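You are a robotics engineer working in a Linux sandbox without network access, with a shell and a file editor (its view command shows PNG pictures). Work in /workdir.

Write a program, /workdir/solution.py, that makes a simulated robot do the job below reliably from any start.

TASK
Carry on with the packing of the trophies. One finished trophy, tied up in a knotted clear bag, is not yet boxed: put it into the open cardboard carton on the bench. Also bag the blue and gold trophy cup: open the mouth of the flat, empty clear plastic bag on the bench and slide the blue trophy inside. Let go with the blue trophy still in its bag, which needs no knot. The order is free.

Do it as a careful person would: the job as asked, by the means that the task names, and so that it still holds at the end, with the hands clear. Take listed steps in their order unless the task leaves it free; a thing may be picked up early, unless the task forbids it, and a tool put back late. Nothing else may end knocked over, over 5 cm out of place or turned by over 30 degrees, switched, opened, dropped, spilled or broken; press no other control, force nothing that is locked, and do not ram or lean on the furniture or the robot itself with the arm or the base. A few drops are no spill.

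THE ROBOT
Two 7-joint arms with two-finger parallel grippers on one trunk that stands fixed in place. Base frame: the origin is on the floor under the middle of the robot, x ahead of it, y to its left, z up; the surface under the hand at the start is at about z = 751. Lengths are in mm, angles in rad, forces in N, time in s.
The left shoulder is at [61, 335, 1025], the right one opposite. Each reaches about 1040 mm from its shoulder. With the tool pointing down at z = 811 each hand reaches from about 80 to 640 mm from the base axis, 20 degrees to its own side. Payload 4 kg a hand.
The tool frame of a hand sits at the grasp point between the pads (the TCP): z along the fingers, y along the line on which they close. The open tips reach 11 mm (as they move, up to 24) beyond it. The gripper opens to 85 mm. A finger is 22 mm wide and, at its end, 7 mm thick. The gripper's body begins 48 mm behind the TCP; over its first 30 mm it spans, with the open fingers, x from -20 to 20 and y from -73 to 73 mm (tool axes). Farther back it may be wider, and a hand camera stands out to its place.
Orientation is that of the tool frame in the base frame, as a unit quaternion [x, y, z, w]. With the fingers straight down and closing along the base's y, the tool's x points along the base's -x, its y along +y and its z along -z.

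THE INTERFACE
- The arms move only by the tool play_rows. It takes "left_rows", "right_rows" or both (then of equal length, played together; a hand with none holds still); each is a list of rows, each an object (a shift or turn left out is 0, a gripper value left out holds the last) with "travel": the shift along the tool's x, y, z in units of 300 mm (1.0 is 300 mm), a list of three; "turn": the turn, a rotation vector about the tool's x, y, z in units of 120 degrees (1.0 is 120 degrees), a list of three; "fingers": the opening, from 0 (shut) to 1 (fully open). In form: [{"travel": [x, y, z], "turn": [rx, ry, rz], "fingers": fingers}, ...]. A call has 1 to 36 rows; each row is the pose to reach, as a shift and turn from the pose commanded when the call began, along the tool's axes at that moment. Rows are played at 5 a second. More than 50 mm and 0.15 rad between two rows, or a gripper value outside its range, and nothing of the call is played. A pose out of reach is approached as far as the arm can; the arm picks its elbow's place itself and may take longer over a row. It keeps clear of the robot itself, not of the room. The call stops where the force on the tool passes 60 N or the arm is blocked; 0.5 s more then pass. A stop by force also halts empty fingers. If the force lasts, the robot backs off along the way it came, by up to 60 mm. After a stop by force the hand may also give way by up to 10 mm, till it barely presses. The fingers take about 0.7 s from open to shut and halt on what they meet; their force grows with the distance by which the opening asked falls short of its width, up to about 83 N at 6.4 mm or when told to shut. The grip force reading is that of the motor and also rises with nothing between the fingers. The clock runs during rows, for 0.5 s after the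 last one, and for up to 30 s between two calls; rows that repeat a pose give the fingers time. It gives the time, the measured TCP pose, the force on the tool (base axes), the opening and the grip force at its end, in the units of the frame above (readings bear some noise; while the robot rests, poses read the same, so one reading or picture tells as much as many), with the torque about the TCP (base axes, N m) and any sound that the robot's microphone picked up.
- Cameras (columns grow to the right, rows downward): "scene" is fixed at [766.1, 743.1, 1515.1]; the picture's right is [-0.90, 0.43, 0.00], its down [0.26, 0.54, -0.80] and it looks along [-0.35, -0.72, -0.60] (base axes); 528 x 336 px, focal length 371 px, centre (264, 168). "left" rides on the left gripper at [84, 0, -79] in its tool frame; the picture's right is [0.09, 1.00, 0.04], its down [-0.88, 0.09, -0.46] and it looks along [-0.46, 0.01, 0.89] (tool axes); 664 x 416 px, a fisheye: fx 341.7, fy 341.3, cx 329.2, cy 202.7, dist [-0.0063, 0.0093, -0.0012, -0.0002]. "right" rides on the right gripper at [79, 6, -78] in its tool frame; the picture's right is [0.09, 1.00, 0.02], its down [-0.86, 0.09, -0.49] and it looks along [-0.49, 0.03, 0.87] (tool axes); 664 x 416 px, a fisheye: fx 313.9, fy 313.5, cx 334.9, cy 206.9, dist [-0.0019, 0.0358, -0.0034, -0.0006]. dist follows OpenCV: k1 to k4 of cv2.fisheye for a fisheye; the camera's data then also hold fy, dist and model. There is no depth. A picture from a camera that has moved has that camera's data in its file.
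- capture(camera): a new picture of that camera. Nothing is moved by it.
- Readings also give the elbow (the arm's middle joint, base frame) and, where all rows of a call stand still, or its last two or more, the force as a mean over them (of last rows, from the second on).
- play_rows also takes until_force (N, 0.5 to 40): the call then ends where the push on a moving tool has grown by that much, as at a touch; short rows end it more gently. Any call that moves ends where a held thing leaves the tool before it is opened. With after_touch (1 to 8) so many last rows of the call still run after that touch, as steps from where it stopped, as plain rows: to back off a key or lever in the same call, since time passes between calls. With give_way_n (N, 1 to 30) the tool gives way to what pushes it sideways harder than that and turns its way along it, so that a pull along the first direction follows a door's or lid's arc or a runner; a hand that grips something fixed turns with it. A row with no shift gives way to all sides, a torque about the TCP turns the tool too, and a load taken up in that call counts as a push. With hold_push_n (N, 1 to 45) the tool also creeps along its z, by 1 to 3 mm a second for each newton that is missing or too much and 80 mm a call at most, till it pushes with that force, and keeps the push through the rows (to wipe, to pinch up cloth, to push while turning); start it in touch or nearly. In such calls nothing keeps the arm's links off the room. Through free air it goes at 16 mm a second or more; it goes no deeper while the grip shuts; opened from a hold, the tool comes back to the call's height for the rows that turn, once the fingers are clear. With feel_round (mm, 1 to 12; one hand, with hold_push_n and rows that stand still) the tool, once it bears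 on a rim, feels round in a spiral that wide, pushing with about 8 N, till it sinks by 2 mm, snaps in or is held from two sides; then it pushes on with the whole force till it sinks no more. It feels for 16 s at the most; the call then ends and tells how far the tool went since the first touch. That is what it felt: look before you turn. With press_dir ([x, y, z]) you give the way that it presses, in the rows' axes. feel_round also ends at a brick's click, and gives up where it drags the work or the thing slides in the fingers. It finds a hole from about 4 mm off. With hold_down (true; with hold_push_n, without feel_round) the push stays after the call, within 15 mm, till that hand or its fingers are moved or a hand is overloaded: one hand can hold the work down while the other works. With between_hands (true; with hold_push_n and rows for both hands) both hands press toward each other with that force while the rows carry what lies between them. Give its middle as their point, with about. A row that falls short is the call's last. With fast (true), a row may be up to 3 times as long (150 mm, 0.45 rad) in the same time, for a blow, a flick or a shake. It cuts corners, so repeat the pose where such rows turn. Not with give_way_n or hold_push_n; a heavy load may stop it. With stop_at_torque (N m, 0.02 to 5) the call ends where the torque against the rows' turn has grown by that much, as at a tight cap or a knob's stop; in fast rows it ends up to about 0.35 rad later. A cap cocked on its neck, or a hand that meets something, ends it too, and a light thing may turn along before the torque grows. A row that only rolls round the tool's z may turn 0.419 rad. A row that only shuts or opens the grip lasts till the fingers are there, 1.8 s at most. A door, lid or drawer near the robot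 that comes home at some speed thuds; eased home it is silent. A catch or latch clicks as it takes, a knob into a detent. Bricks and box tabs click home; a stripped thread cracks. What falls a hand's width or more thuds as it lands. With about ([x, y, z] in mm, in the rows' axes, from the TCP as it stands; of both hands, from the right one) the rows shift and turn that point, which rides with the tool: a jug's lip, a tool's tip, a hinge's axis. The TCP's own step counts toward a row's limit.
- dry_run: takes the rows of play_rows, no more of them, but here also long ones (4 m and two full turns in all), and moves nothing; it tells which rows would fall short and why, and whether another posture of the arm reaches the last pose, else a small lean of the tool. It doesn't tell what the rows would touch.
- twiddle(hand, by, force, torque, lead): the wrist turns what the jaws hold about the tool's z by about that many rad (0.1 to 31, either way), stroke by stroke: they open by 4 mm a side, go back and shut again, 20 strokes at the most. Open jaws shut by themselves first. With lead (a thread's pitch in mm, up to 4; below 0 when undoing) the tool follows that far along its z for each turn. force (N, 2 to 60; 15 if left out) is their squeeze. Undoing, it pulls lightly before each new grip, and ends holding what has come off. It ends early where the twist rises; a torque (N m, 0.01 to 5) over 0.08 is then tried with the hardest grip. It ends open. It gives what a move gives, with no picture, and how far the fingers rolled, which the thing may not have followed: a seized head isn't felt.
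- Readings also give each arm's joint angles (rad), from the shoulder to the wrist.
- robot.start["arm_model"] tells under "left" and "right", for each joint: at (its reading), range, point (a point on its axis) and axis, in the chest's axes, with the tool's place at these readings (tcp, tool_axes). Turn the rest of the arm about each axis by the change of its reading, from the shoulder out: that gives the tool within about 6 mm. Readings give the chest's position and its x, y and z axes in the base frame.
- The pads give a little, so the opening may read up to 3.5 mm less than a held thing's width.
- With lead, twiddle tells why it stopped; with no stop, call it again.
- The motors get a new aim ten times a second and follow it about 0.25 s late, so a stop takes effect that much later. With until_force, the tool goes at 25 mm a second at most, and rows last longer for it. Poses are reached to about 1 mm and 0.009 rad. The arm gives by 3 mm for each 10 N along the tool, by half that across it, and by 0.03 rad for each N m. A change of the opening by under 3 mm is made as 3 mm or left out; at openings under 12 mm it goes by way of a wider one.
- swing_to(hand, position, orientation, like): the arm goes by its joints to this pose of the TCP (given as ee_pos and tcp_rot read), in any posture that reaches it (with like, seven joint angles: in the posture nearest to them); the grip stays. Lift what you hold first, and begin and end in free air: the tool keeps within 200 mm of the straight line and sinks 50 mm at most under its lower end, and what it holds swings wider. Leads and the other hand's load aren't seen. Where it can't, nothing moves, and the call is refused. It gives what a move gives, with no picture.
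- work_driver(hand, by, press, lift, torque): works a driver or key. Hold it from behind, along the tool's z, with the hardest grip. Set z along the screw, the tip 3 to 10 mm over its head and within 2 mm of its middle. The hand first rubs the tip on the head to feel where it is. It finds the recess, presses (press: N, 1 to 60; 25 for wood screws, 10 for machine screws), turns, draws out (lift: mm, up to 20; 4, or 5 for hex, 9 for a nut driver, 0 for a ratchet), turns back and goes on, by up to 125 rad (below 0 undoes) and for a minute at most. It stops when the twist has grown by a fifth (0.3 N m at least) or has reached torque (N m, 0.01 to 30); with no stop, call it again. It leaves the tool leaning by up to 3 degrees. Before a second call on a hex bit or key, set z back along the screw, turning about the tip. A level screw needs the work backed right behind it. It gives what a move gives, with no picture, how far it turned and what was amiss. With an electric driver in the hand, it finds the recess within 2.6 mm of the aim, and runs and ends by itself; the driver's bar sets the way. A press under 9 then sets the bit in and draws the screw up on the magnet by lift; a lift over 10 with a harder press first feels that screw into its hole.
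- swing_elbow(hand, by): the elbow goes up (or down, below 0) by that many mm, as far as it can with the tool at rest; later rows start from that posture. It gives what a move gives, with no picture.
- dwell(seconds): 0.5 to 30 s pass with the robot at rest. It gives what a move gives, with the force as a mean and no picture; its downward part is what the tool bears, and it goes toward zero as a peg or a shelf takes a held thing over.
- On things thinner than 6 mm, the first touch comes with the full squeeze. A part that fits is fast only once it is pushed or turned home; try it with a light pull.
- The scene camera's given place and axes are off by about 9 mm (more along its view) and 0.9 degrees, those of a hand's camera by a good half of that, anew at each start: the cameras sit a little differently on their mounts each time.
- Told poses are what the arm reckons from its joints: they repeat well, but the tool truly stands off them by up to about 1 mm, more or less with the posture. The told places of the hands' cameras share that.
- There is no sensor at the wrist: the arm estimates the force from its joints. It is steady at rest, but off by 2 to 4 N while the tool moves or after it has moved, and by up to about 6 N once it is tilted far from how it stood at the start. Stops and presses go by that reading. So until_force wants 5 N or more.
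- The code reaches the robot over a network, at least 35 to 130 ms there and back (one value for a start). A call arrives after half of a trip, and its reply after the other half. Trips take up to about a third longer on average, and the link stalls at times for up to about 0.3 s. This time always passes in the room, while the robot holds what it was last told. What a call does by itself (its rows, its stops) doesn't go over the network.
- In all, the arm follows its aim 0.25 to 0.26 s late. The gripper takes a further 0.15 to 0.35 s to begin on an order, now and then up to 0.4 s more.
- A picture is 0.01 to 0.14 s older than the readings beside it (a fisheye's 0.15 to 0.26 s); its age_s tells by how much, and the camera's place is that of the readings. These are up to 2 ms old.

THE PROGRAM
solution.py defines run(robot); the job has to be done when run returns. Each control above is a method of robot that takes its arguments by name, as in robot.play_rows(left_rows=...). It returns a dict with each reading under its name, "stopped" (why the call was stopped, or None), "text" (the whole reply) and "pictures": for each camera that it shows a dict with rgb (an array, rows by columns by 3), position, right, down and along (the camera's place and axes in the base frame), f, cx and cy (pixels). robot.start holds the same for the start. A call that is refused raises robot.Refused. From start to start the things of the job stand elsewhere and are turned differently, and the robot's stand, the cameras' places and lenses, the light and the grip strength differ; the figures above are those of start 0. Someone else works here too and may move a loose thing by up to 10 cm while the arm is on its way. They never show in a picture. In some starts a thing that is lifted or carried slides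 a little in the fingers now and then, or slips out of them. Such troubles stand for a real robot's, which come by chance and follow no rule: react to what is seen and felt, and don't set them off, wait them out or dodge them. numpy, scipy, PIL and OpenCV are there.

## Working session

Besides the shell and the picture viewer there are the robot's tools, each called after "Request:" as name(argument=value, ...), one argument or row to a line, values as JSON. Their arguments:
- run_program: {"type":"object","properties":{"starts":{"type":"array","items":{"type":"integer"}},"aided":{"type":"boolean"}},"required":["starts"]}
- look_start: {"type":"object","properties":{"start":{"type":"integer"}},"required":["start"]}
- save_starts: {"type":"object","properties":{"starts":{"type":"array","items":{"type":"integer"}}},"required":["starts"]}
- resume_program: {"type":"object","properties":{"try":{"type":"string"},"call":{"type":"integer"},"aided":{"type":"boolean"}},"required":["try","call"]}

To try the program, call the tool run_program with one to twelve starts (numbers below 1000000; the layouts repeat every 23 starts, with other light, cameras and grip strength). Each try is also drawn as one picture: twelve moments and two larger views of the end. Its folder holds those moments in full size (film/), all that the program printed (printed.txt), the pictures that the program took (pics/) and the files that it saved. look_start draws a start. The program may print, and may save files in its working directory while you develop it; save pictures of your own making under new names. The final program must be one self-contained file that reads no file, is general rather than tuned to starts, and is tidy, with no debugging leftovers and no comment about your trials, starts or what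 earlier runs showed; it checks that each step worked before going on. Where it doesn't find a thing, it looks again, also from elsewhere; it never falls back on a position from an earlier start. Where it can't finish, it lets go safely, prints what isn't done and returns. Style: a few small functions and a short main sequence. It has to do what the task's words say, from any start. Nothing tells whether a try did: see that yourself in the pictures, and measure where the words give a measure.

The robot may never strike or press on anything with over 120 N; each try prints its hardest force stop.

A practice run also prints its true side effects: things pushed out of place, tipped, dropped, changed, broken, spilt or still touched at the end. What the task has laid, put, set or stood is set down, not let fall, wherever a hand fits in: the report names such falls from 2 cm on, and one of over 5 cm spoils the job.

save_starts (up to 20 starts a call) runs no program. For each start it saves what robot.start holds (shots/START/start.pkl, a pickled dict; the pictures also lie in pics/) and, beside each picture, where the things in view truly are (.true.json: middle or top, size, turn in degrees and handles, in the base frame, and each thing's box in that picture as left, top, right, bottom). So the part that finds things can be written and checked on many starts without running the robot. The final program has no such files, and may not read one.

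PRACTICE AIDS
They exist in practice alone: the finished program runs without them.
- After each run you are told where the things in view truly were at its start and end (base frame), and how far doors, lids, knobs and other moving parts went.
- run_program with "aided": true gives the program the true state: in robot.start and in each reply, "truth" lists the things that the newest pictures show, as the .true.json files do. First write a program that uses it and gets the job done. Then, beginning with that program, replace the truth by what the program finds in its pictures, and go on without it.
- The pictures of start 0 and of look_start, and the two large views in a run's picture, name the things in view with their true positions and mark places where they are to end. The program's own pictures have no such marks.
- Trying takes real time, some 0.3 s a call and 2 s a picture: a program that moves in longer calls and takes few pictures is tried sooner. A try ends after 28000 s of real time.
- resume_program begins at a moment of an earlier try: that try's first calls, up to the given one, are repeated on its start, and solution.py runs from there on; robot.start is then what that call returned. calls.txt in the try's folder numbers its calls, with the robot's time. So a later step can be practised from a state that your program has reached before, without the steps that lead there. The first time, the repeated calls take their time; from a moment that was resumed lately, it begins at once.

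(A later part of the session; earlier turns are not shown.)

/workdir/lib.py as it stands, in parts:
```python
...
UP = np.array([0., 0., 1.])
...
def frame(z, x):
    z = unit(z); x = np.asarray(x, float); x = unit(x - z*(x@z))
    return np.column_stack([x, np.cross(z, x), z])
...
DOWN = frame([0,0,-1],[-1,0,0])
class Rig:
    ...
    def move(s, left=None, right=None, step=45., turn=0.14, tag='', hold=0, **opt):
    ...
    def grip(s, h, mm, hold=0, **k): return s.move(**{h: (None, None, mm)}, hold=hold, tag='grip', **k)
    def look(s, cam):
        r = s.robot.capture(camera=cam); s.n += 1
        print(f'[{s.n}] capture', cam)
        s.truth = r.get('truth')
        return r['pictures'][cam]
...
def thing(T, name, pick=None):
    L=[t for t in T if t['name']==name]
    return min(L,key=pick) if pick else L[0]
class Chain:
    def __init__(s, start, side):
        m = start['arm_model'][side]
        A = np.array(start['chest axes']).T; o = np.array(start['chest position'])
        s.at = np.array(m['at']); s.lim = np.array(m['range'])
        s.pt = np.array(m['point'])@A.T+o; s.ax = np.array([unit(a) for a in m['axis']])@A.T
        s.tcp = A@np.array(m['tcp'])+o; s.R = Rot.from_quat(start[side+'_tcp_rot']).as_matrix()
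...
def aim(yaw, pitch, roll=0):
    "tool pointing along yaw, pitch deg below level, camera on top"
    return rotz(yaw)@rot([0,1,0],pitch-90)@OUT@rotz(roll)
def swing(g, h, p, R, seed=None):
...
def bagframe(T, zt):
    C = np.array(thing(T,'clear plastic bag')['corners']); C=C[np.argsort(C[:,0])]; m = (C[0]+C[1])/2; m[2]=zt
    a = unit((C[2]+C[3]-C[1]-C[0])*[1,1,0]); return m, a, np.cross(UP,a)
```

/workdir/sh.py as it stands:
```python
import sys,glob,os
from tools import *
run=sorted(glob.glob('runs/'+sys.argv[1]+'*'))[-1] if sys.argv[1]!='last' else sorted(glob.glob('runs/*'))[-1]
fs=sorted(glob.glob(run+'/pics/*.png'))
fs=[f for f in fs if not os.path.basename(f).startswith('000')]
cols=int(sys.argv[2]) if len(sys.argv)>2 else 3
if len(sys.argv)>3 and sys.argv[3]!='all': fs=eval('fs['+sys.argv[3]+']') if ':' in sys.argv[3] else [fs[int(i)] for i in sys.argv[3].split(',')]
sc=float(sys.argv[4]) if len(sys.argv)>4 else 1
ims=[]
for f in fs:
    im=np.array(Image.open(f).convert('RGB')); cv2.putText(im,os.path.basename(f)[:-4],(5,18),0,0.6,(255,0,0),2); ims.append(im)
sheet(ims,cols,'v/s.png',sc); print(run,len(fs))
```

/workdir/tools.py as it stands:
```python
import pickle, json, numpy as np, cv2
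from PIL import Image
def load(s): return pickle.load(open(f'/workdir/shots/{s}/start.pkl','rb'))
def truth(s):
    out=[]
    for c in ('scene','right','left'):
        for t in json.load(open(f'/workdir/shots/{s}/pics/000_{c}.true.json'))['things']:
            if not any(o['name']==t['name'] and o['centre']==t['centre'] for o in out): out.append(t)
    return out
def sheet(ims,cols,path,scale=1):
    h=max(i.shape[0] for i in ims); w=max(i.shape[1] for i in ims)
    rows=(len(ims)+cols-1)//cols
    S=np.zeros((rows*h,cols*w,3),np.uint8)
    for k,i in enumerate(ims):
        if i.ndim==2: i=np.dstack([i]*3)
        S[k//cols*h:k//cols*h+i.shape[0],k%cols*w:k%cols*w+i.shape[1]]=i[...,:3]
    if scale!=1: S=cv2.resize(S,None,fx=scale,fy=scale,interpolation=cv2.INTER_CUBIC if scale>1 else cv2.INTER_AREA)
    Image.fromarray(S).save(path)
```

View /workdir/v/s.png

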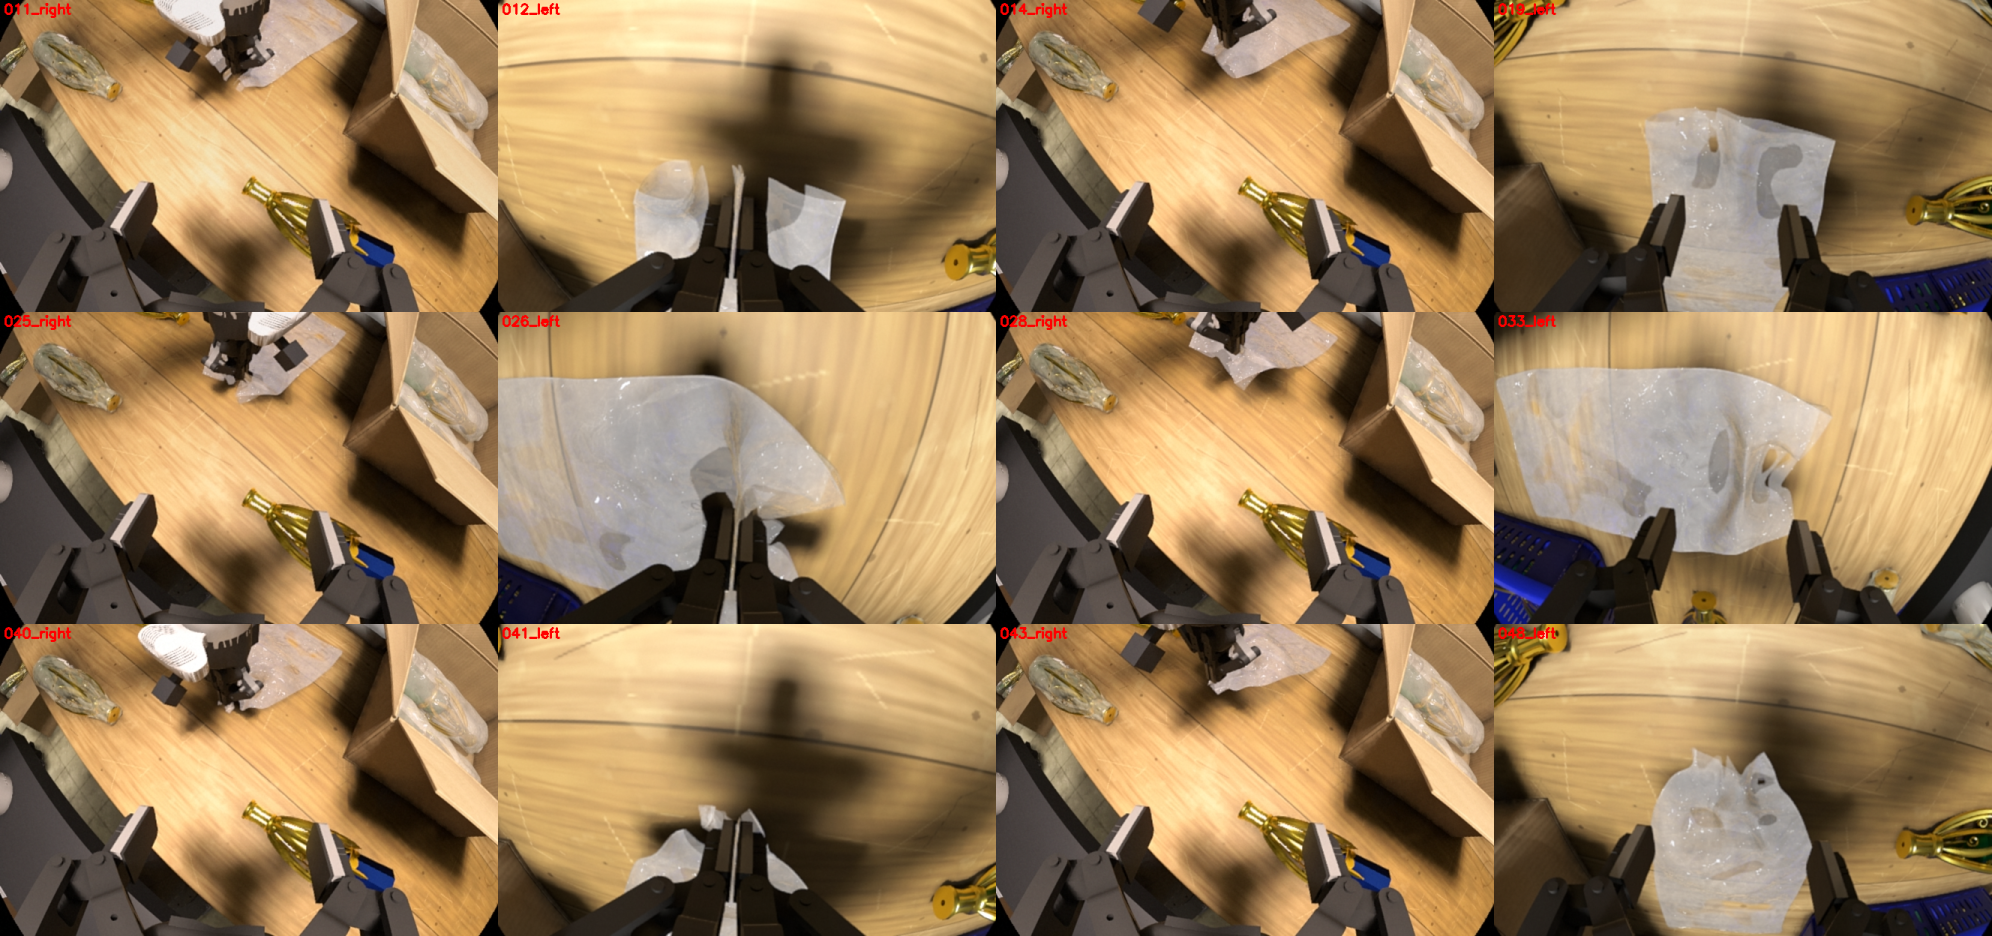

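```bash
cd /workdir; cat > zoom.py <<'E'
import sys,glob
from tools import *
run=sorted(glob.glob('runs/'+sys.argv[1]+'*'))[-1] if sys.argv[1]!='last' else sorted(glob.glob('runs/*'))[-1]
ims=[]
for a in sys.argv[3:]:
    n,x,y,w=a.split(','); x,y,w=int(x),int(y),int(w)
    im=Image.open(sorted(glob.glob(f'{run}/pics/{int(n):03d}*.png'))[0]).convert('RGB')
    ims.append(np.array(im.crop((x-w//2,y-w*3//8,x+w//2,y+w*3//8)).resize((640,480),Image.BICUBIC)))
sheet(ims,int(sys.argv[2]),'v/s.png')
E
python3 zoom.py last 2 12,320,270,320 14,350,70,220 19,330,220,300 33,380,200,320
```

```text
(no output)
```

View /workdir/v/s.png

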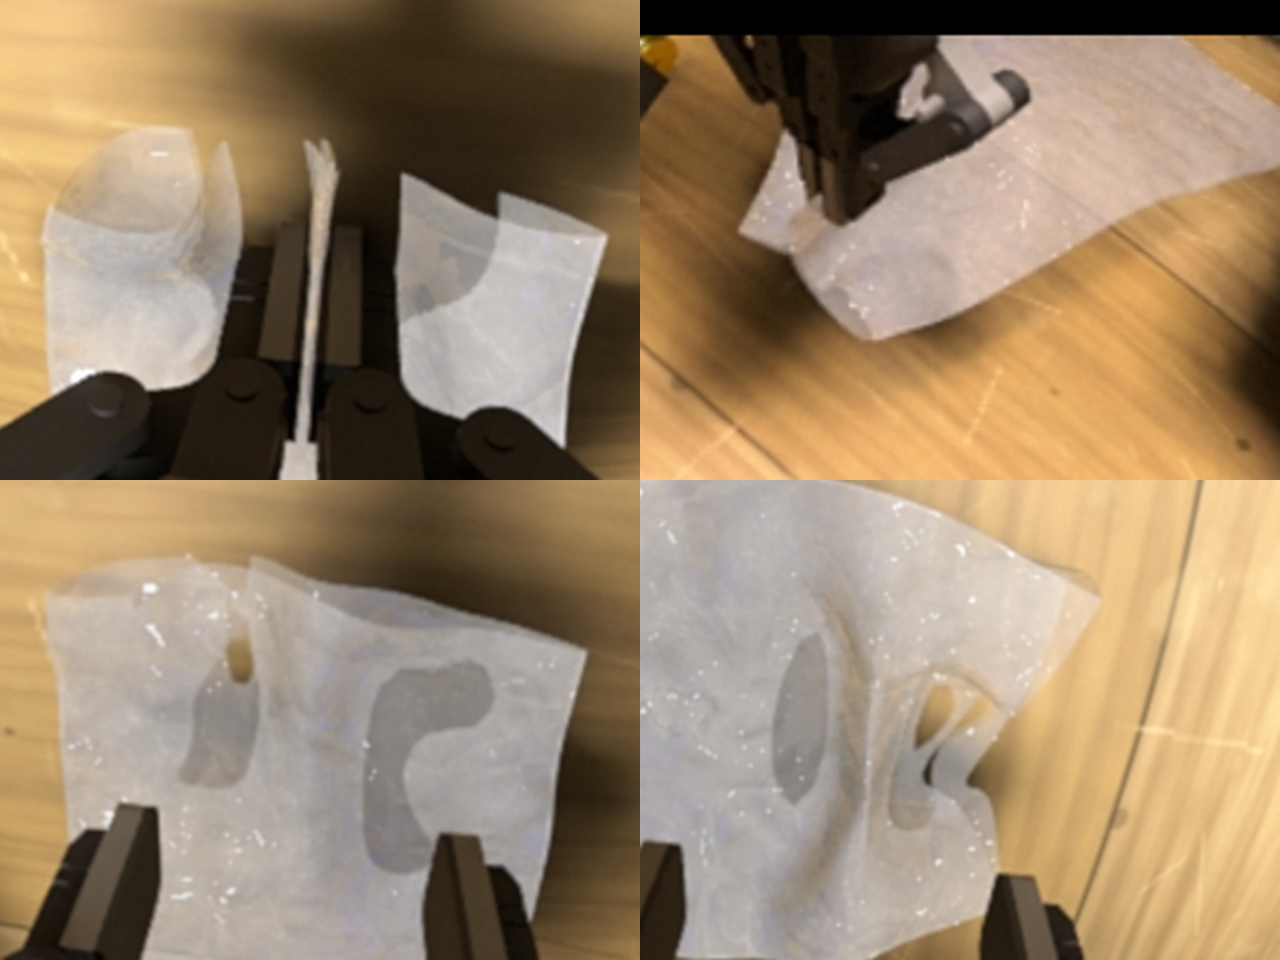

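```bash
cd /workdir; python3 - <<'E'
s=open('lib.py').read()
s=s.replace("UP = np","import builtins\ndef say(*a): builtins.print(*a); print(*a)\ndef print(*a):\n    with open('log.txt','a') as f: builtins.print(*a,file=f)\nUP = np",1)
open('lib.py','w').write(s)
E
cat > e4.py <<'E'
def run(robot):
    g = Rig(robot); g.truth = T = robot.start['truth']
    zt = thing(T,'packing carton')['foot_top_z'][0]
    m,a,b = bagframe(T,zt)
    R=frame(-UP,-a)
    q=m-a*60
    g.move(left=(q+[0,0,60], R))
    for q,ops in ((m-a*60,(0,15,30,45,60,85)),(m+a*200,(0,))):
      for op in ops:
        g.move(left=(q+[0,0,45], R, op),hold=3)
        g.move(left=(q+[0,0,29], R))
        zz=[]
        for f in (4,8,16):
            r=g.move(left=(None,None), hold=8, hold_push_n=f); zz.append((r['left_ee_pos'][2],r['left_ft_force'][2]))
        say(op,r['left_opening'],zz)
        g.move(left=(q+[0,0,45], R))
    g.move(left=(m+[50,0,100], R))
    swing(g,'right',[350,-60,1050],aim(15,60,180),seed=[1.2,0.3,0,2,0,1,2.5])
    g.move(right=(m+[-130,-20,90], aim(10,38,180)))
    say(g.last['right_joint angles'])
    g.look('right'); g.look('scene')
E
cat lib.py e4.py > solution.py
```

```text
(no output)
```

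Request:
run_program(
  starts=[0],
  aided=true,
)

```text
start 0: the program ran to its end; ended at 84 s after 48 calls; force stops 0; side effects: stock cup lies mostly off the cloth; picture: runs/006_start0/film.png
truly, at the start (base frame, mm): knotted trophy pack middle [357.0, 290.0, 775.0], turned 10.0 degrees; packing carton middle [704.0, -302.0, 822.0], turned -83.0 degrees; trophy cup middle [397.0, -217.0, 783.0], turned 104.0 degrees; clear plastic bag middle [660.0, 24.0, 753.0]; packing carton near flap middle [512.0, -327.0, 944.0], turned to 140.3 degrees (shut 0.0, open 140.0); packing carton left flap middle [680.0, -118.0, 952.0], turned to 125.1 degrees (shut 0.0, open 125.0); trophy cup middle [584.0, 314.0, 783.0], turned -104.0 degrees
truly, at the end (base frame, mm): knotted trophy pack middle [357.0, 290.0, 775.0], turned 10.0 degrees; packing carton middle [704.0, -302.0, 822.0], turned -83.0 degrees; trophy cup middle [397.0, -217.0, 783.0], turned 104.0 degrees; clear plastic bag middle [657.0, 27.0, 753.0]; packing carton left flap middle [680.0, -118.0, 952.0], turned to 125.1 degrees (shut 0.0, open 125.0); trophy cup middle [584.0, 314.0, 783.0], turned -104.0 degrees; trophy cup middle [833.0, 188.0, 792.0], turned 157.0 degrees; bagged trophy middle [640.0, -308.0, 788.0]; trophy cup middle [641.0, -310.0, 790.0], turned -66.0 degrees; packing carton near flap middle [512.0, -327.0, 944.0], turned to 140.3 degrees (shut 0.0, open 140.0); bagged trophy middle [768.0, -292.0, 788.0]; weighing tray middle [922.0, -42.0, 771.0], turned -4.0 degrees; trophy cup middle [768.0, -294.0, 790.0], turned -78.0 degrees; shallow crate middle [845.0, 305.0, 803.0], turned -4.0 degrees; trophy cup middle [847.0, 304.0, 791.0], turned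 -14.0 degrees; trophy lid middle [951.0, 180.0, 796.0], turned 157.0 degrees
truly, parts that move: packing carton near flap turns from 0 (shut) to 140 (open) degrees: 140.3 at the start, 140.3 to 140.3 on the way, 140.3 at the end; packing carton left flap turns from 0 (shut) to 125 (open) degrees: 125.1 at the start, 125.1 to 125.1 on the way, 125.1 at the end
0 0.0 [(775.7, 5.1), (775.7, 9.1), (775.7, 17.1)]
15 15.1 [(775.9, 3.1), (775.9, 8.8), (775.9, 14.9)]
30 29.9 [(775.4, 4.1), (775.4, 7.9), (775.3, 15.9)]
45 45.5 [(773.8, 4.8), (773.7, 8.7), (773.6, 16.6)]
60 60.8 [(770.6, 4.3), (770.6, 8.5), (770.4, 15.8)]
85 85.5 [(765.3, 0.0), (762.6, 7.8), (762.5, 15.6)]
0 0.0 [(777.0, 4.1), (777.1, 7.7), (777.0, 15.2)]
[1.229, 0.71, -0.124, 2.323, 1.902, 0.935, 0.166]
```

```bash
cd /workdir; python3 sh.py last 2; tail -12 $(ls -d runs/* | tail -1)/log.txt | cut -c1-220
```

```text
runs/006_start0 2
[40] t=68.7 rt=84  l p=[706.3, 16.5, 777.0] err=[ 1.8 -1.  -3. ] F=[0.0, 1.3, 4.1] T=[-0.1, 0.02, 0.0] o=0.0 g=64.1 stop=None
[41] t=71.1 rt=111  l p=[706.6, 16.0, 777.1] err=[ 0.3 -0.5  0.1] F=[0.1, 1.5, 7.7] T=[-0.11, 0.12, -0.02] o=0.0 g=64.7 stop=None
[42] t=73.5 rt=133  l p=[707.8, 15.8, 777.0] err=[ 1.2 -0.2 -0.1] F=[-1.6, 2.0, 15.2] T=[-0.03, 0.13, -0.06] o=0.0 g=63.9 stop=None
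0 0.0 [(777.0, 4.1), (777.1, 7.7), (777.0, 15.2)]
[43] t=74.2 rt=138  l p=[702.2, 18.4, 781.9] err=[ -2.3   0.9 -14.1] F=[2.1, 1.8, 0.2] T=[-0.23, 0.38, -0.05] o=0.0 g=64.3 stop=None
[44] t=76.5 rt=141  l p=[555.4, 29.6, 851.5] err=[ 0.4 -1.4  0.5] F=[-0.9, 0.9, -0.5] T=[-0.07, -0.07, -0.2] o=0.0 g=64.8 stop=None
[45] t=80.7 rt=145 swing r p=[349.6, -60.0, 1049.6] err=[-0.4  0.  -0.4] F=[4.5, -1.7, 0.9] T=[0.33, 0.74, 0.3] o=85.3 g=0.0 stop=None
      like [1.08, -0.04, 0.06, 2.03, 0.49, 0.82, 2.11] 0.0 got [1.101, -0.044, 0.072, 2.033, 0.504, 0.824, 2.087]
[46] t=83.6 rt=148  r p=[373.5, 11.4, 841.2] err=[-1.5  0.4  0.2] F=[-0.6, -0.5, 0.8] T=[0.17, 0.31, -0.06] o=85.3 g=0.0 stop=None
[1.229, 0.71, -0.124, 2.323, 1.902, 0.935, 0.166]
[47] capture right
[48] capture scene
```

View /workdir/v/s.png

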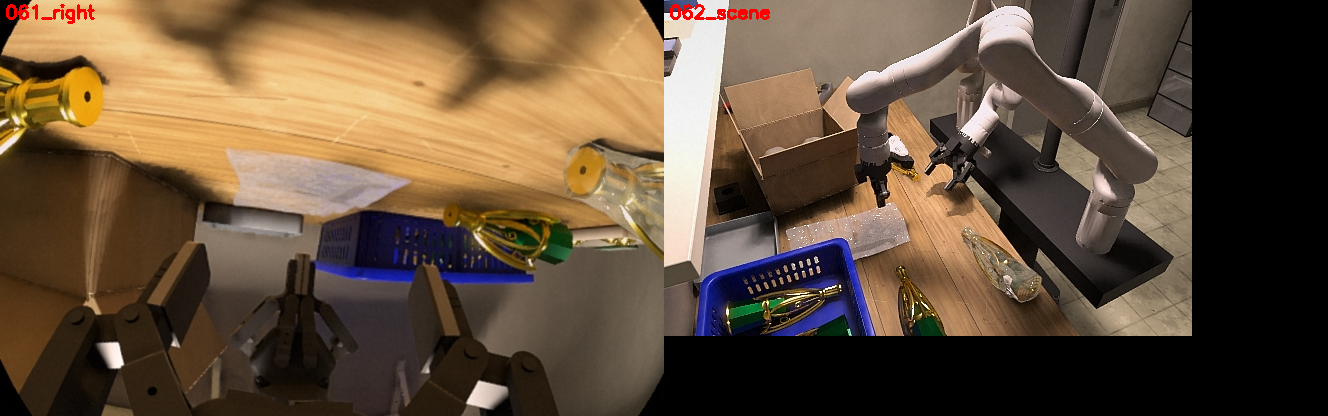

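```bash
cd /workdir; cat >> lib.py <<'E'
def watch(g,m):
    swing(g,'right',[350,-60,m[2]+300],aim(15,60,180),seed=[1.2,0.3,0,2,0,1,2.5])
    g.move(right=(m+[-130,-20,90], aim(10,38,180)))
E
cat > e5.py <<'E'
def run(robot):
    g = Rig(robot); g.truth = T = robot.start['truth']
    zt = thing(T,'packing carton')['foot_top_z'][0]
    m,a,b = bagframe(T,zt)
    R=frame(-UP,-a)
    g.move(left=(m+[0,0,100], R, 0),hold=3)
    for f,d in ((4,a*25),(12,a*25),(4,b*25),(20,-b*25)):
        m,a,b = bagframe(g.truth,zt)
        q=m+a*14
        g.move(left=(q+[0,0,45], R))
        g.move(left=(q+[0,0,29], R))
        g.look('left')
        g.move(left=(None,None), hold=4, hold_push_n=f)
        g.move(left=(g.cmd['left'][0]+d,None), step=4, hold_push_n=f)
        g.look('left'); 
        g.move(left=(g.cmd['left'][0]+[0,0,50], R))
        g.look('left'); say(thing(g.truth,'clear plastic bag'))
E
cat lib.py e5.py > solution.py
```

```text
(no output)
```

Request:
run_program(
  starts=[0],
  aided=true,
)

```text
start 0: the program ran to its end; ended at 28 s after 33 calls; force stops 0; side effects: stock cup lies mostly off the cloth; picture: runs/007_start0/film.png
truly, at the start (base frame, mm): knotted trophy pack middle [357.0, 290.0, 775.0], turned 10.0 degrees; packing carton middle [704.0, -302.0, 822.0], turned -83.0 degrees; trophy cup middle [397.0, -217.0, 783.0], turned 104.0 degrees; clear plastic bag middle [660.0, 24.0, 753.0]; packing carton near flap middle [512.0, -327.0, 944.0], turned to 140.3 degrees (shut 0.0, open 140.0); packing carton left flap middle [680.0, -118.0, 952.0], turned to 125.1 degrees (shut 0.0, open 125.0); trophy cup middle [584.0, 314.0, 783.0], turned -104.0 degrees
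truly, at the end (base frame, mm): knotted trophy pack middle [357.0, 290.0, 775.0], turned 10.0 degrees; packing carton middle [704.0, -302.0, 822.0], turned -83.0 degrees; trophy cup middle [397.0, -217.0, 783.0], turned 104.0 degrees; clear plastic bag middle [678.0, 24.0, 755.0]; trophy lid middle [626.0, -193.0, 794.0], turned -66.0 degrees; packing carton left flap middle [680.0, -118.0, 952.0], turned to 125.1 degrees (shut 0.0, open 125.0); packing carton near flap middle [512.0, -327.0, 944.0], turned to 140.3 degrees (shut 0.0, open 140.0); trophy cup middle [584.0, 314.0, 783.0], turned -104.0 degrees; trophy lid middle [753.0, -176.0, 794.0], turned -78.0 degrees; trophy cup middle [833.0, 188.0, 792.0], turned 157.0 degrees; bagged trophy middle [640.0, -308.0, 788.0]; trophy cup middle [641.0, -310.0, 790.0], turned -66.0 degrees; bagged trophy middle [768.0, -292.0, 788.0]; weighing tray middle [922.0, -42.0, 771.0], turned -4.0 degrees; trophy cup middle [768.0, -294.0, 790.0], turned -78.0 degrees; shallow crate middle [845.0, 305.0, 803.0], turned -4.0 degrees
truly, parts that move: packing carton near flap turns from 0 (shut) to 140 (open) degrees: 140.3 at the start, 140.3 to 140.3 on the way, 140.3 at the end; packing carton left flap turns from 0 (shut) to 125 (open) degrees: 125.1 at the start, 125.1 to 125.1 on the way, 125.1 at the end
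{'name': 'clear plastic bag', 'centre': [677.0, 23.0, 754.0], 'corners': [[839.0, 88.0, 755.0], [529.0, 109.0, 752.0], [516.0, -50.0, 754.0], [825.0, -72.0, 755.0]], 'top_z': 760.0}
{'name': 'clear plastic bag', 'centre': [681.0, 23.0, 756.0], 'corners': [[839.0, 89.0, 754.0], [538.0, 108.0, 754.0], [525.0, -50.0, 755.0], [825.0, -71.0, 755.0]], 'top_z': 772.0}
{'name': 'clear plastic bag', 'centre': [682.0, 45.0, 755.0], 'corners': [[842.0, 110.0, 754.0], [539.0, 132.0, 754.0], [523.0, -26.0, 754.0], [826.0, -50.0, 755.0]], 'top_z': 768.0}
{'name': 'clear plastic bag', 'centre': [678.0, 24.0, 755.0], 'corners': [[836.0, 92.0, 754.0], [534.0, 108.0, 754.0], [520.0, -50.0, 754.0], [821.0, -67.0, 755.0]], 'top_z': 770.0}
```

```bash
cd /workdir; python3 sh.py last 3 all 0.75
```

```text
runs/007_start0 12
```

View /workdir/v/s.png

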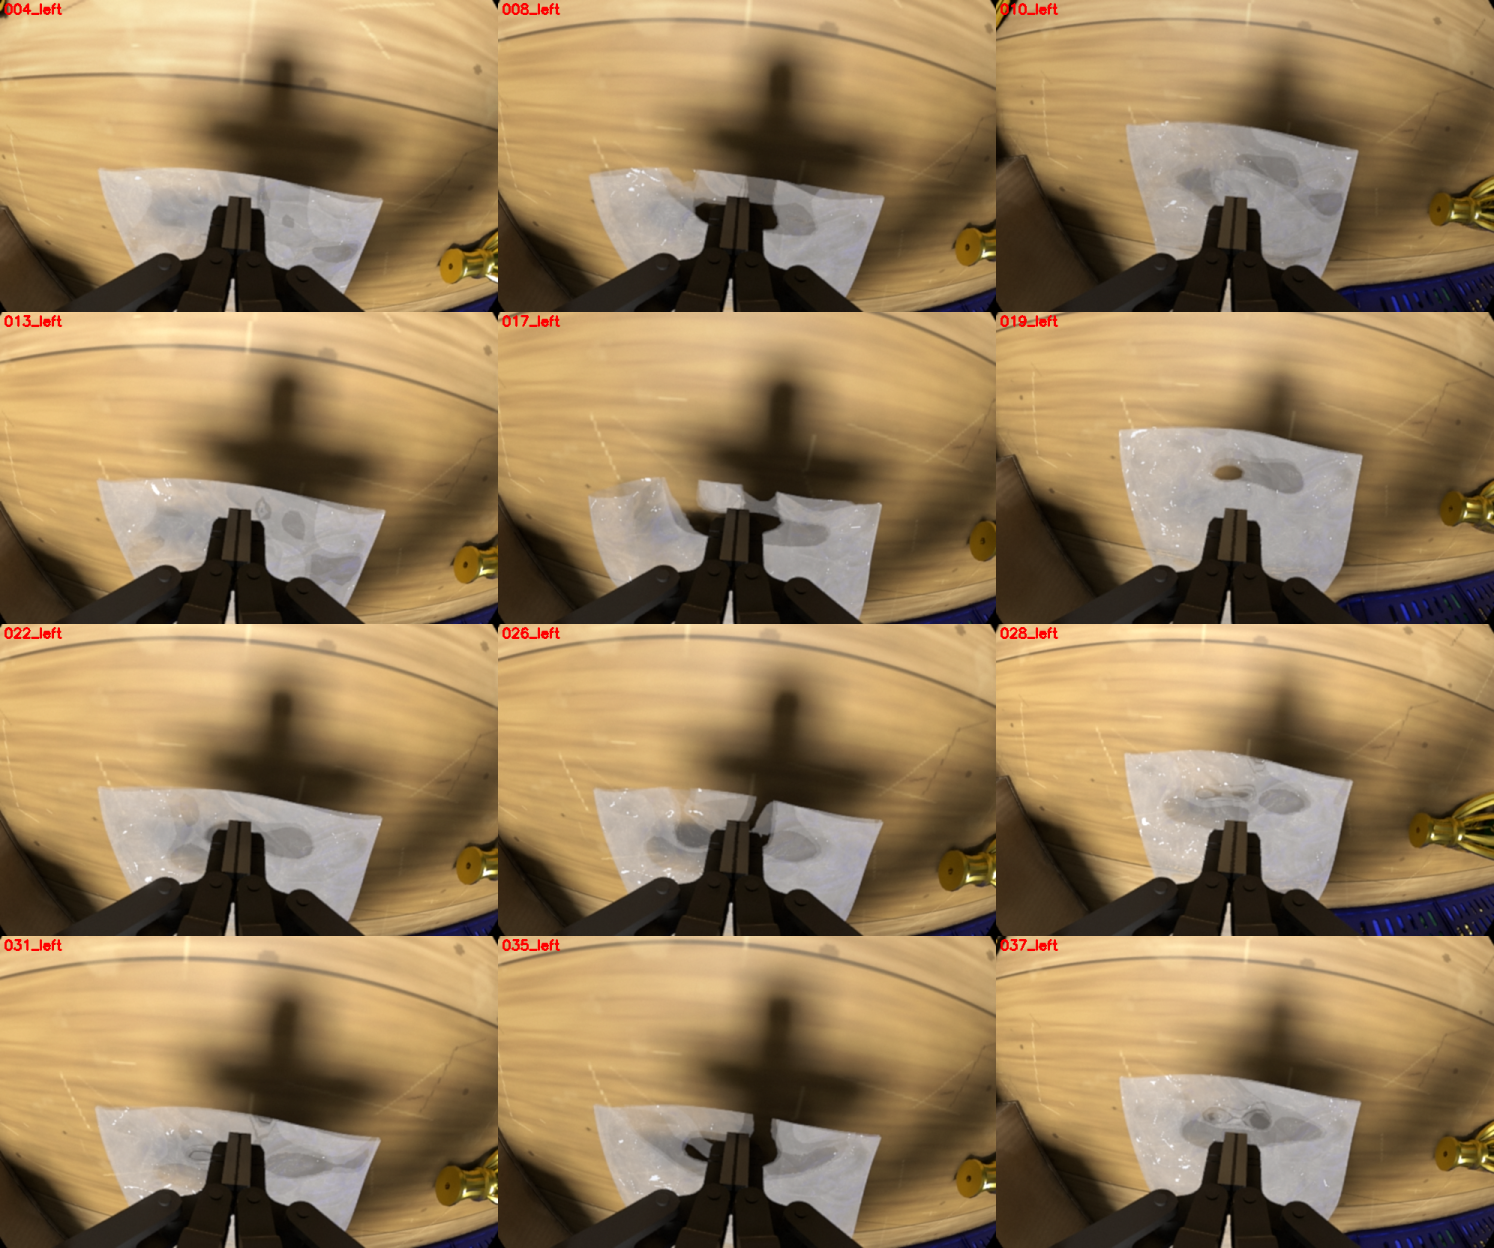

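```bash
cd /workdir; cat > e6.py <<'E'
def run(robot):
    g = Rig(robot); g.truth = T = robot.start['truth']
    zt = thing(T,'packing carton')['foot_top_z'][0]
    m,a,b = bagframe(T,zt)
    g.move(left=(m+[50,0,100], DOWN))
    watch(g,m)
    for op, f, d in ((14,8,14),(24,8,14),(36,4,14)):
        m,a,b = bagframe(g.truth,zt); R=frame(-UP,-a)
        q = m+a*d
        g.move(left=(q+[0,0,50], R, op),hold=2)
        g.move(left=(q+[0,0,28], R))
        g.move(left=(None,None), hold=4, hold_push_n=f)
        r=g.grip('left',0,hold=1, hold_push_n=f)
        say(op,f,r['left_opening'],r['left_finger_force'])
        g.look('right');g.look('left')
        g.move(left=(q+[0,0,100], R), step=15)
        g.look('right'); g.look('left')
        g.move(left=(q+[0,0,35], R), step=15)
        g.grip('left',op)
        g.move(left=(q+[0,0,100], R))
        g.look('right'); g.look('left')
E
cat lib.py e6.py > solution.py
cat > cz.py <<'E'
import sys,glob,os
from tools import *
def proj(c,P):
    d=np.array(P,float)-c['position']; x,y,z=d@c['right'],d@c['down'],d@c['along']
    if 'dist' not in c: return c['cx']+c['f']*x/z,c['cy']+c['f']*y/z,np.linalg.norm(d)
    r=np.hypot(x,y); t=np.arctan2(r,z); k=c['dist']; t=t*(1+k[0]*t**2+k[1]*t**4+k[2]*t**6+k[3]*t**8)
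    return c['cx']+c['f']*t*x/r,c['cy']+c['fy']*t*y/r,np.linalg.norm(d)
# usage: run cols x,y,z size_mm [slice]
runs=[sorted(glob.glob('runs/'+r+'*'))[-1] if r!='last' else sorted(glob.glob('runs/*'))[-1] for r in sys.argv[1].split('+')]
fs=[]
for run in runs:
    f=[f for f in sorted(glob.glob(run+'/pics/*.png')) if not os.path.basename(f).startswith('000')]
    if len(sys.argv)>5: f=eval('f['+sys.argv[5]+']')
    fs+=f
P=eval(sys.argv[3]); S=float(sys.argv[4]); cols=int(sys.argv[2]); W=min(480,1800//cols); ims=[]
for f in fs:
    c=json.load(open(f[:-3]+'json')); u,v,d=proj(c,P); w=min(664,c['f']*2*np.arctan(S/2/d))
    im=np.array(Image.open(f).convert('RGB').crop((int(u-w/2),int(v-w*3/8),int(u+w/2),int(v+w*3/8))).resize((W,W*3//4),Image.BICUBIC))
    if c['down'][2]>0.3: im=im[::-1,::-1].copy()
    cv2.putText(im,os.path.basename(f)[:-4],(5,14),0,0.45,(255,0,0),1); ims.append(im)
sheet(ims,cols,'v/s.png')
E
```

```text
(no output)
```

Request:
run_program(
  starts=[0],
  aided=true,
)

```text
start 0: the program ran to its end; ended at 52 s after 45 calls; force stops 0; side effects: stock cup lies mostly off the cloth; picture: runs/008_start0/film.png
truly, at the start (base frame, mm): knotted trophy pack middle [357.0, 290.0, 775.0], turned 10.0 degrees; packing carton middle [704.0, -302.0, 822.0], turned -83.0 degrees; trophy cup middle [397.0, -217.0, 783.0], turned 104.0 degrees; clear plastic bag middle [660.0, 24.0, 753.0]; packing carton near flap middle [512.0, -327.0, 944.0], turned to 140.3 degrees (shut 0.0, open 140.0); packing carton left flap middle [680.0, -118.0, 952.0], turned to 125.1 degrees (shut 0.0, open 125.0); trophy cup middle [584.0, 314.0, 783.0], turned -104.0 degrees
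truly, at the end (base frame, mm): knotted trophy pack middle [357.0, 290.0, 775.0], turned 10.0 degrees; packing carton middle [704.0, -302.0, 822.0], turned -83.0 degrees; trophy cup middle [397.0, -217.0, 783.0], turned 104.0 degrees; clear plastic bag middle [641.0, 25.0, 756.0]; packing carton left flap middle [680.0, -118.0, 952.0], turned to 125.1 degrees (shut 0.0, open 125.0); trophy cup middle [584.0, 314.0, 783.0], turned -104.0 degrees; trophy cup middle [833.0, 188.0, 792.0], turned 157.0 degrees; bagged trophy middle [640.0, -308.0, 788.0]; packing carton near flap middle [512.0, -327.0, 944.0], turned to 140.3 degrees (shut 0.0, open 140.0); bagged trophy middle [768.0, -292.0, 788.0]; shallow crate middle [845.0, 305.0, 803.0], turned -4.0 degrees; trophy cup middle [847.0, 304.0, 791.0], turned -14.0 degrees; weighing tray middle [922.0, -42.0, 771.0], turned -4.0 degrees
truly, parts that move: packing carton near flap turns from 0 (shut) to 140 (open) degrees: 140.3 at the start, 140.3 to 140.3 on the way, 140.3 at the end; packing carton left flap turns from 0 (shut) to 125 (open) degrees: 125.1 at the start, 125.1 to 125.1 on the way, 125.1 at the end
14 8 0.0 0.5
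24 8 0.0 66.5
36 4 1.6 28.1
```

```bash
cd /workdir; python3 cz.py last 6 510,30,790 220
```

```text
(no output)
```

View /workdir/v/s.png

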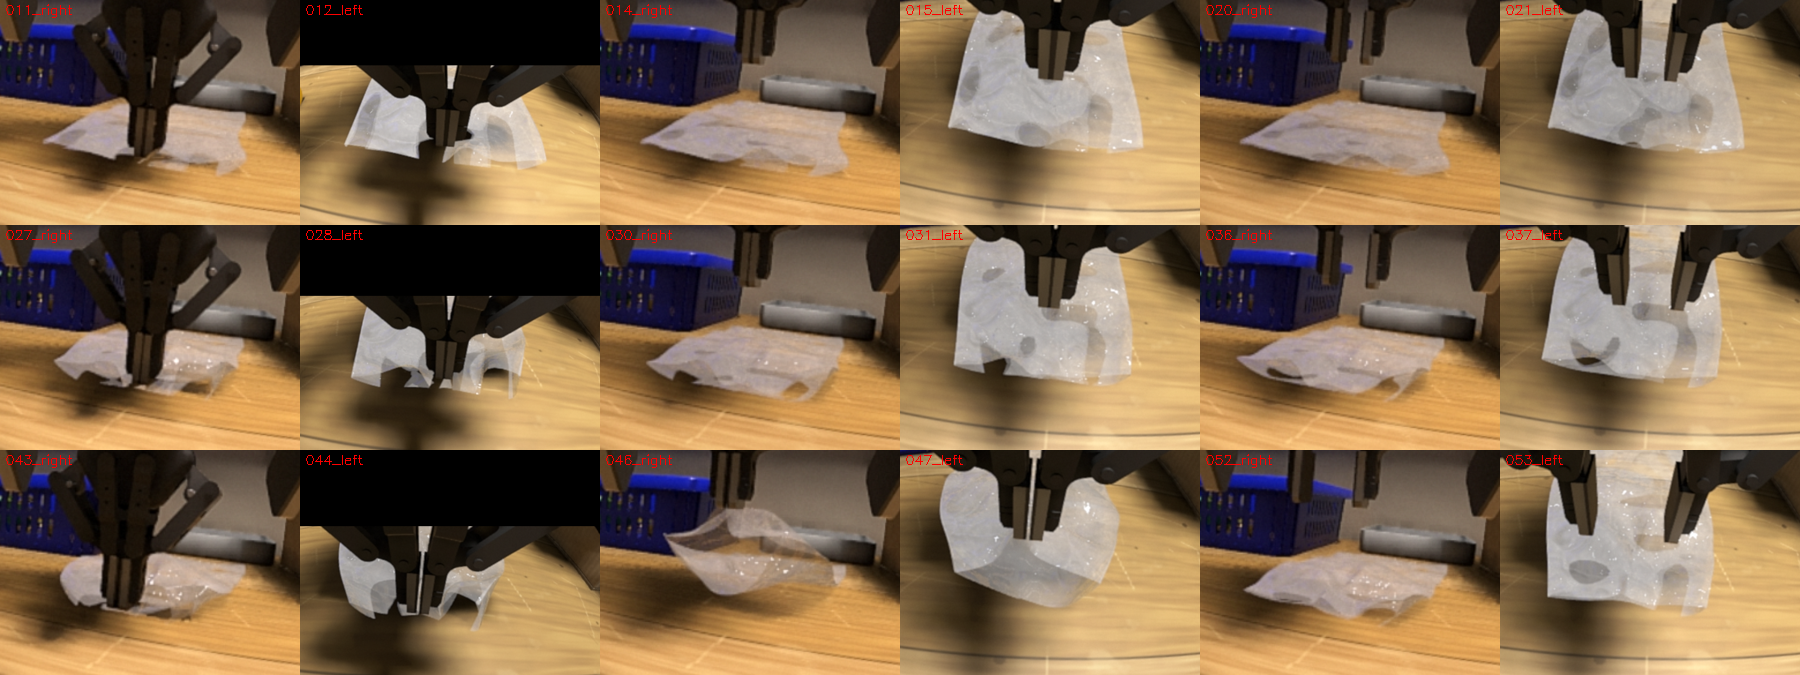

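```bash
cd /workdir; cat >> tools.py <<'E'
import glob, os
def project(c,P):
    d=np.asarray(P,float)-c['position']; x,y,z=d@c['right'],d@c['down'],d@c['along']
    if 'dist' not in c: return np.stack([c['cx']+c['f']*x/z,c['cy']+c['f']*y/z],-1)
    r=np.hypot(x,y)+1e-9; t=np.arctan2(r,z); k=c['dist']; t=t*(1+k[0]*t**2+k[1]*t**4+k[2]*t**6+k[3]*t**8)
    return np.stack([c['cx']+c['f']*t*x/r,c['cy']+c['fy']*t*y/r],-1)
def rundir(r): return sorted(glob.glob('/workdir/runs/'+(f'{r:03d}' if isinstance(r,int) else r)+'*'))[-1] if r!='last' else sorted(glob.glob('/workdir/runs/*'))[-1]
def loadf(f):
    c={k:(np.array(v) if isinstance(v,list) else v) for k,v in json.load(open(f[:-3]+'json')).items()}; c['rgb']=np.array(Image.open(f).convert('RGB')); c['file']=f; return c
def pic(r,n): return loadf(sorted(glob.glob(f'{rundir(r)}/pics/{n:03d}*.png'))[0])
def pics(r): return [loadf(f) for f in sorted(glob.glob(f'{rundir(r)}/pics/*.png')) if not os.path.basename(f).startswith('000')]
def ortho(c,o,u,v,w,h,res=1.):
    i,j=np.meshgrid((np.arange(int(w/res))-w/res/2)*res,(np.arange(int(h/res))-h/res/2)*res)
    P=np.asarray(o,float)+i[...,None]*np.asarray(u)+j[...,None]*np.asarray(v)
    return cv2.remap(c['rgb'],project(c,P).astype(np.float32),None,cv2.INTER_CUBIC)
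def grid(im,res,step=20):
    im=im.copy(); h,w=im.shape[:2]
    for k in range(-50,50):
        x=int(w/2+k*step/res); y=int(h/2+k*step/res)
        if 0<=x<w: im[::3,x]=(255,0,0) if k%5==0 else (0,200,200)
        if 0<=y<h: im[y,::3]=(255,0,0) if k%5==0 else (0,200,200)
    return im
E
python3 -c "
from tools import *
def ax(d): a=np.radians(d); return np.array([np.cos(a),np.sin(a),0]),np.array([np.sin(a),-np.cos(a),0])
u,v=ax(100); u[2]=-0.087
A=grid(ortho(pic(3,3),[397,-217,783],u,v,300,140,.3),.3)
u,v=ax(-92); u[2]=-0.087
B=grid(ortho(pic(3,13),[357,290,783],u,v,300,140,.3),.3)
sheet([A,B],1,'v/s.png')
"
```

```text
(no output)
```

View /workdir/v/s.png

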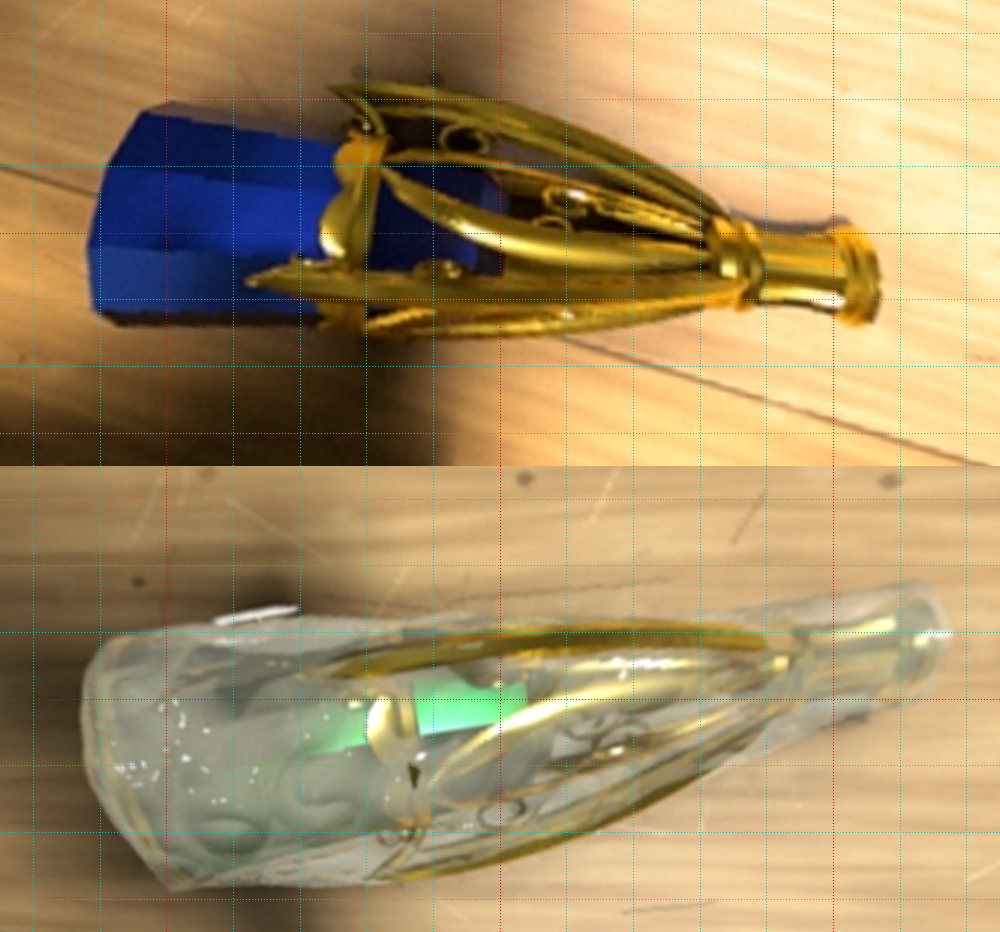

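```bash
cd /workdir; cat > e7.py <<'E'
def run(robot):
    g = Rig(robot); g.truth = T = robot.start['truth']
    zt = thing(T,'packing carton')['foot_top_z'][0]
    m,a,b = bagframe(T,zt)
    c = np.array([399.,-217,783]); u = aim(94.5,5)[:,2]; rim = c-u*113.5; side=np.cross(UP,u)
    R = aim(94.5+6,20)
    p = rim - side*31 + u*0
    swing(g,'right',p-R[:,2]*60+[-30,0,90],R)
    g.move(right=(p-R[:,2]*45,R,24))
    g.look('right')
    r=g.move(right=(p,R),until_force=6,step=5); say(r['stopped'])
    g.look('right')
    r=g.grip('right',0,hold=2); say(r['right_opening'],r['right_finger_force'])
    g.look('right'); say(thing(g.truth,'trophy cup',lambda t:t['centre'][0]))
    g.move(right=(p+[-40,0,80],R),step=15)
    g.look('right'); say(thing(g.truth,'trophy cup',lambda t:t['centre'][0]))
    g.look('scene')
    r=robot.dwell(seconds=1); say(r['text'])
E
cat lib.py e7.py > solution.py
```

```text
(no output)
```

Request:
run_program(
  starts=[0],
  aided=true,
)

```text
start 0: the program ran to its end; ended at 19 s after 11 calls; force stops 0; side effects: pack carton was pushed out of place; pack carton front flap was changed; pack carton right flap was changed; stock cup lies mostly off the cloth; picture: runs/009_start0/film.png
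truly, at the start (base frame, mm): knotted trophy pack middle [357.0, 290.0, 775.0], turned 10.0 degrees; packing carton middle [704.0, -302.0, 822.0], turned -83.0 degrees; trophy cup middle [397.0, -217.0, 783.0], turned 104.0 degrees; clear plastic bag middle [660.0, 24.0, 753.0]; packing carton near flap middle [512.0, -327.0, 944.0], turned to 140.3 degrees (shut 0.0, open 140.0); packing carton left flap middle [680.0, -118.0, 952.0], turned to 125.1 degrees (shut 0.0, open 125.0); trophy cup middle [584.0, 314.0, 783.0], turned -104.0 degrees
truly, at the end (base frame, mm): knotted trophy pack middle [357.0, 290.0, 775.0], turned 10.0 degrees; packing carton middle [773.0, -283.0, 848.0], turned -81.0 degrees; trophy cup middle [500.0, -180.0, 783.0], turned 118.0 degrees; clear plastic bag middle [660.0, 24.0, 753.0]; packing carton near flap middle [559.0, -316.0, 873.0], turned to 190.0 degrees (shut 0.0, open 140.0); bagged trophy middle [690.0, -293.0, 799.0]; trophy cup middle [687.0, -296.0, 799.0], turned -147.0 degrees; packing carton left flap middle [721.0, -102.0, 976.0], turned to 127.1 degrees (shut 0.0, open 125.0); trophy cup middle [767.0, -278.0, 814.0], turned -150.0 degrees; bagged trophy middle [775.0, -278.0, 814.0]; trophy lid middle [772.0, -160.0, 823.0], turned -150.0 degrees; packing carton right flap middle [779.0, -474.0, 972.0], turned to 129.8 degrees (shut 0.0, open 110.0); trophy cup middle [584.0, 314.0, 783.0], turned -104.0 degrees
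truly, parts that move: packing carton near flap turns from 0 (shut) to 140 (open) degrees: 140.3 at the start, 140.3 to 190 on the way, 190 at the end; packing carton left flap turns from 0 (shut) to 125 (open) degrees: 125.1 at the start, 125.1 to 127.1 on the way, 127.1 at the end; packing carton right flap turns from 0 (shut) to 110 (open) degrees: 129.4 at the start, 129.4 to 129.8 on the way, 129.8 at the end; packing carton rear flap turns from 0 (shut) to 110 (open) degrees: 96.2 at the start, 96.1 to 96.2 on the way, 96.1 at the end
stopped in row 10 (right hand): the force on the tool changed by as much as was asked; the commanded pose now lies on the row's line, as far along as the tool got
0.0 66.6
{'name': 'trophy cup', 'centre': [500.0, -180.0, 783.0], 'size': [84.0, 88.0, 227.0], 'yaw': 118.0, 'tilt': 85, 'foot_top_z': [731.0, 836.0]}
{'name': 'trophy cup', 'centre': [500.0, -180.0, 783.0], 'size': [84.0, 88.0, 227.0], 'yaw': 118.0, 'tilt': 85, 'foot_top_z': [731.0, 836.0]}
time: 19.0
left_ee_pos: [446.4, 110.4, 1121.5]
left_tcp_rot: [0.0, 1.0, 0.0, 0.001]
left_ft_force: [0.3, 1.7, -0.1]
left_mean force: [0.27, 1.69, -0.1]
left_wrist_torque: [-0.14, 0.12, 0.03]
left_opening: 85.3
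left_finger_force: 0.2
left_joint angles: [0.255, 0.342, -0.4, 1.227, 0.131, 1.595, 2.513]
left_elbow: [195.9, 300.9, 1422.0]
right_ee_pos: [400.1, -329.1, 872.2]
right_tcp_rot: [0.523, 0.628, 0.368, -0.444]
right_ft_force: [2.0, -2.0, -0.2]
right_mean force: [1.93, -2.0, -0.22]
right_wrist_torque: [0.33, 0.47, 0.29]
right_opening: 0.0
right_finger_force: 66.1
right_joint angles: [-1.21, 1.34, -1.063, 1.688, 0.019, 1.253, 2.023]
right_elbow: [196.0, -715.1, 1127.1]
chest position: [0.1, -0.0, 1024.7]
chest axes: [[1.0, 0.0, 0.0], [0.0, 1.0, 0.0], [0.0, 0.0, 1.0]]
```

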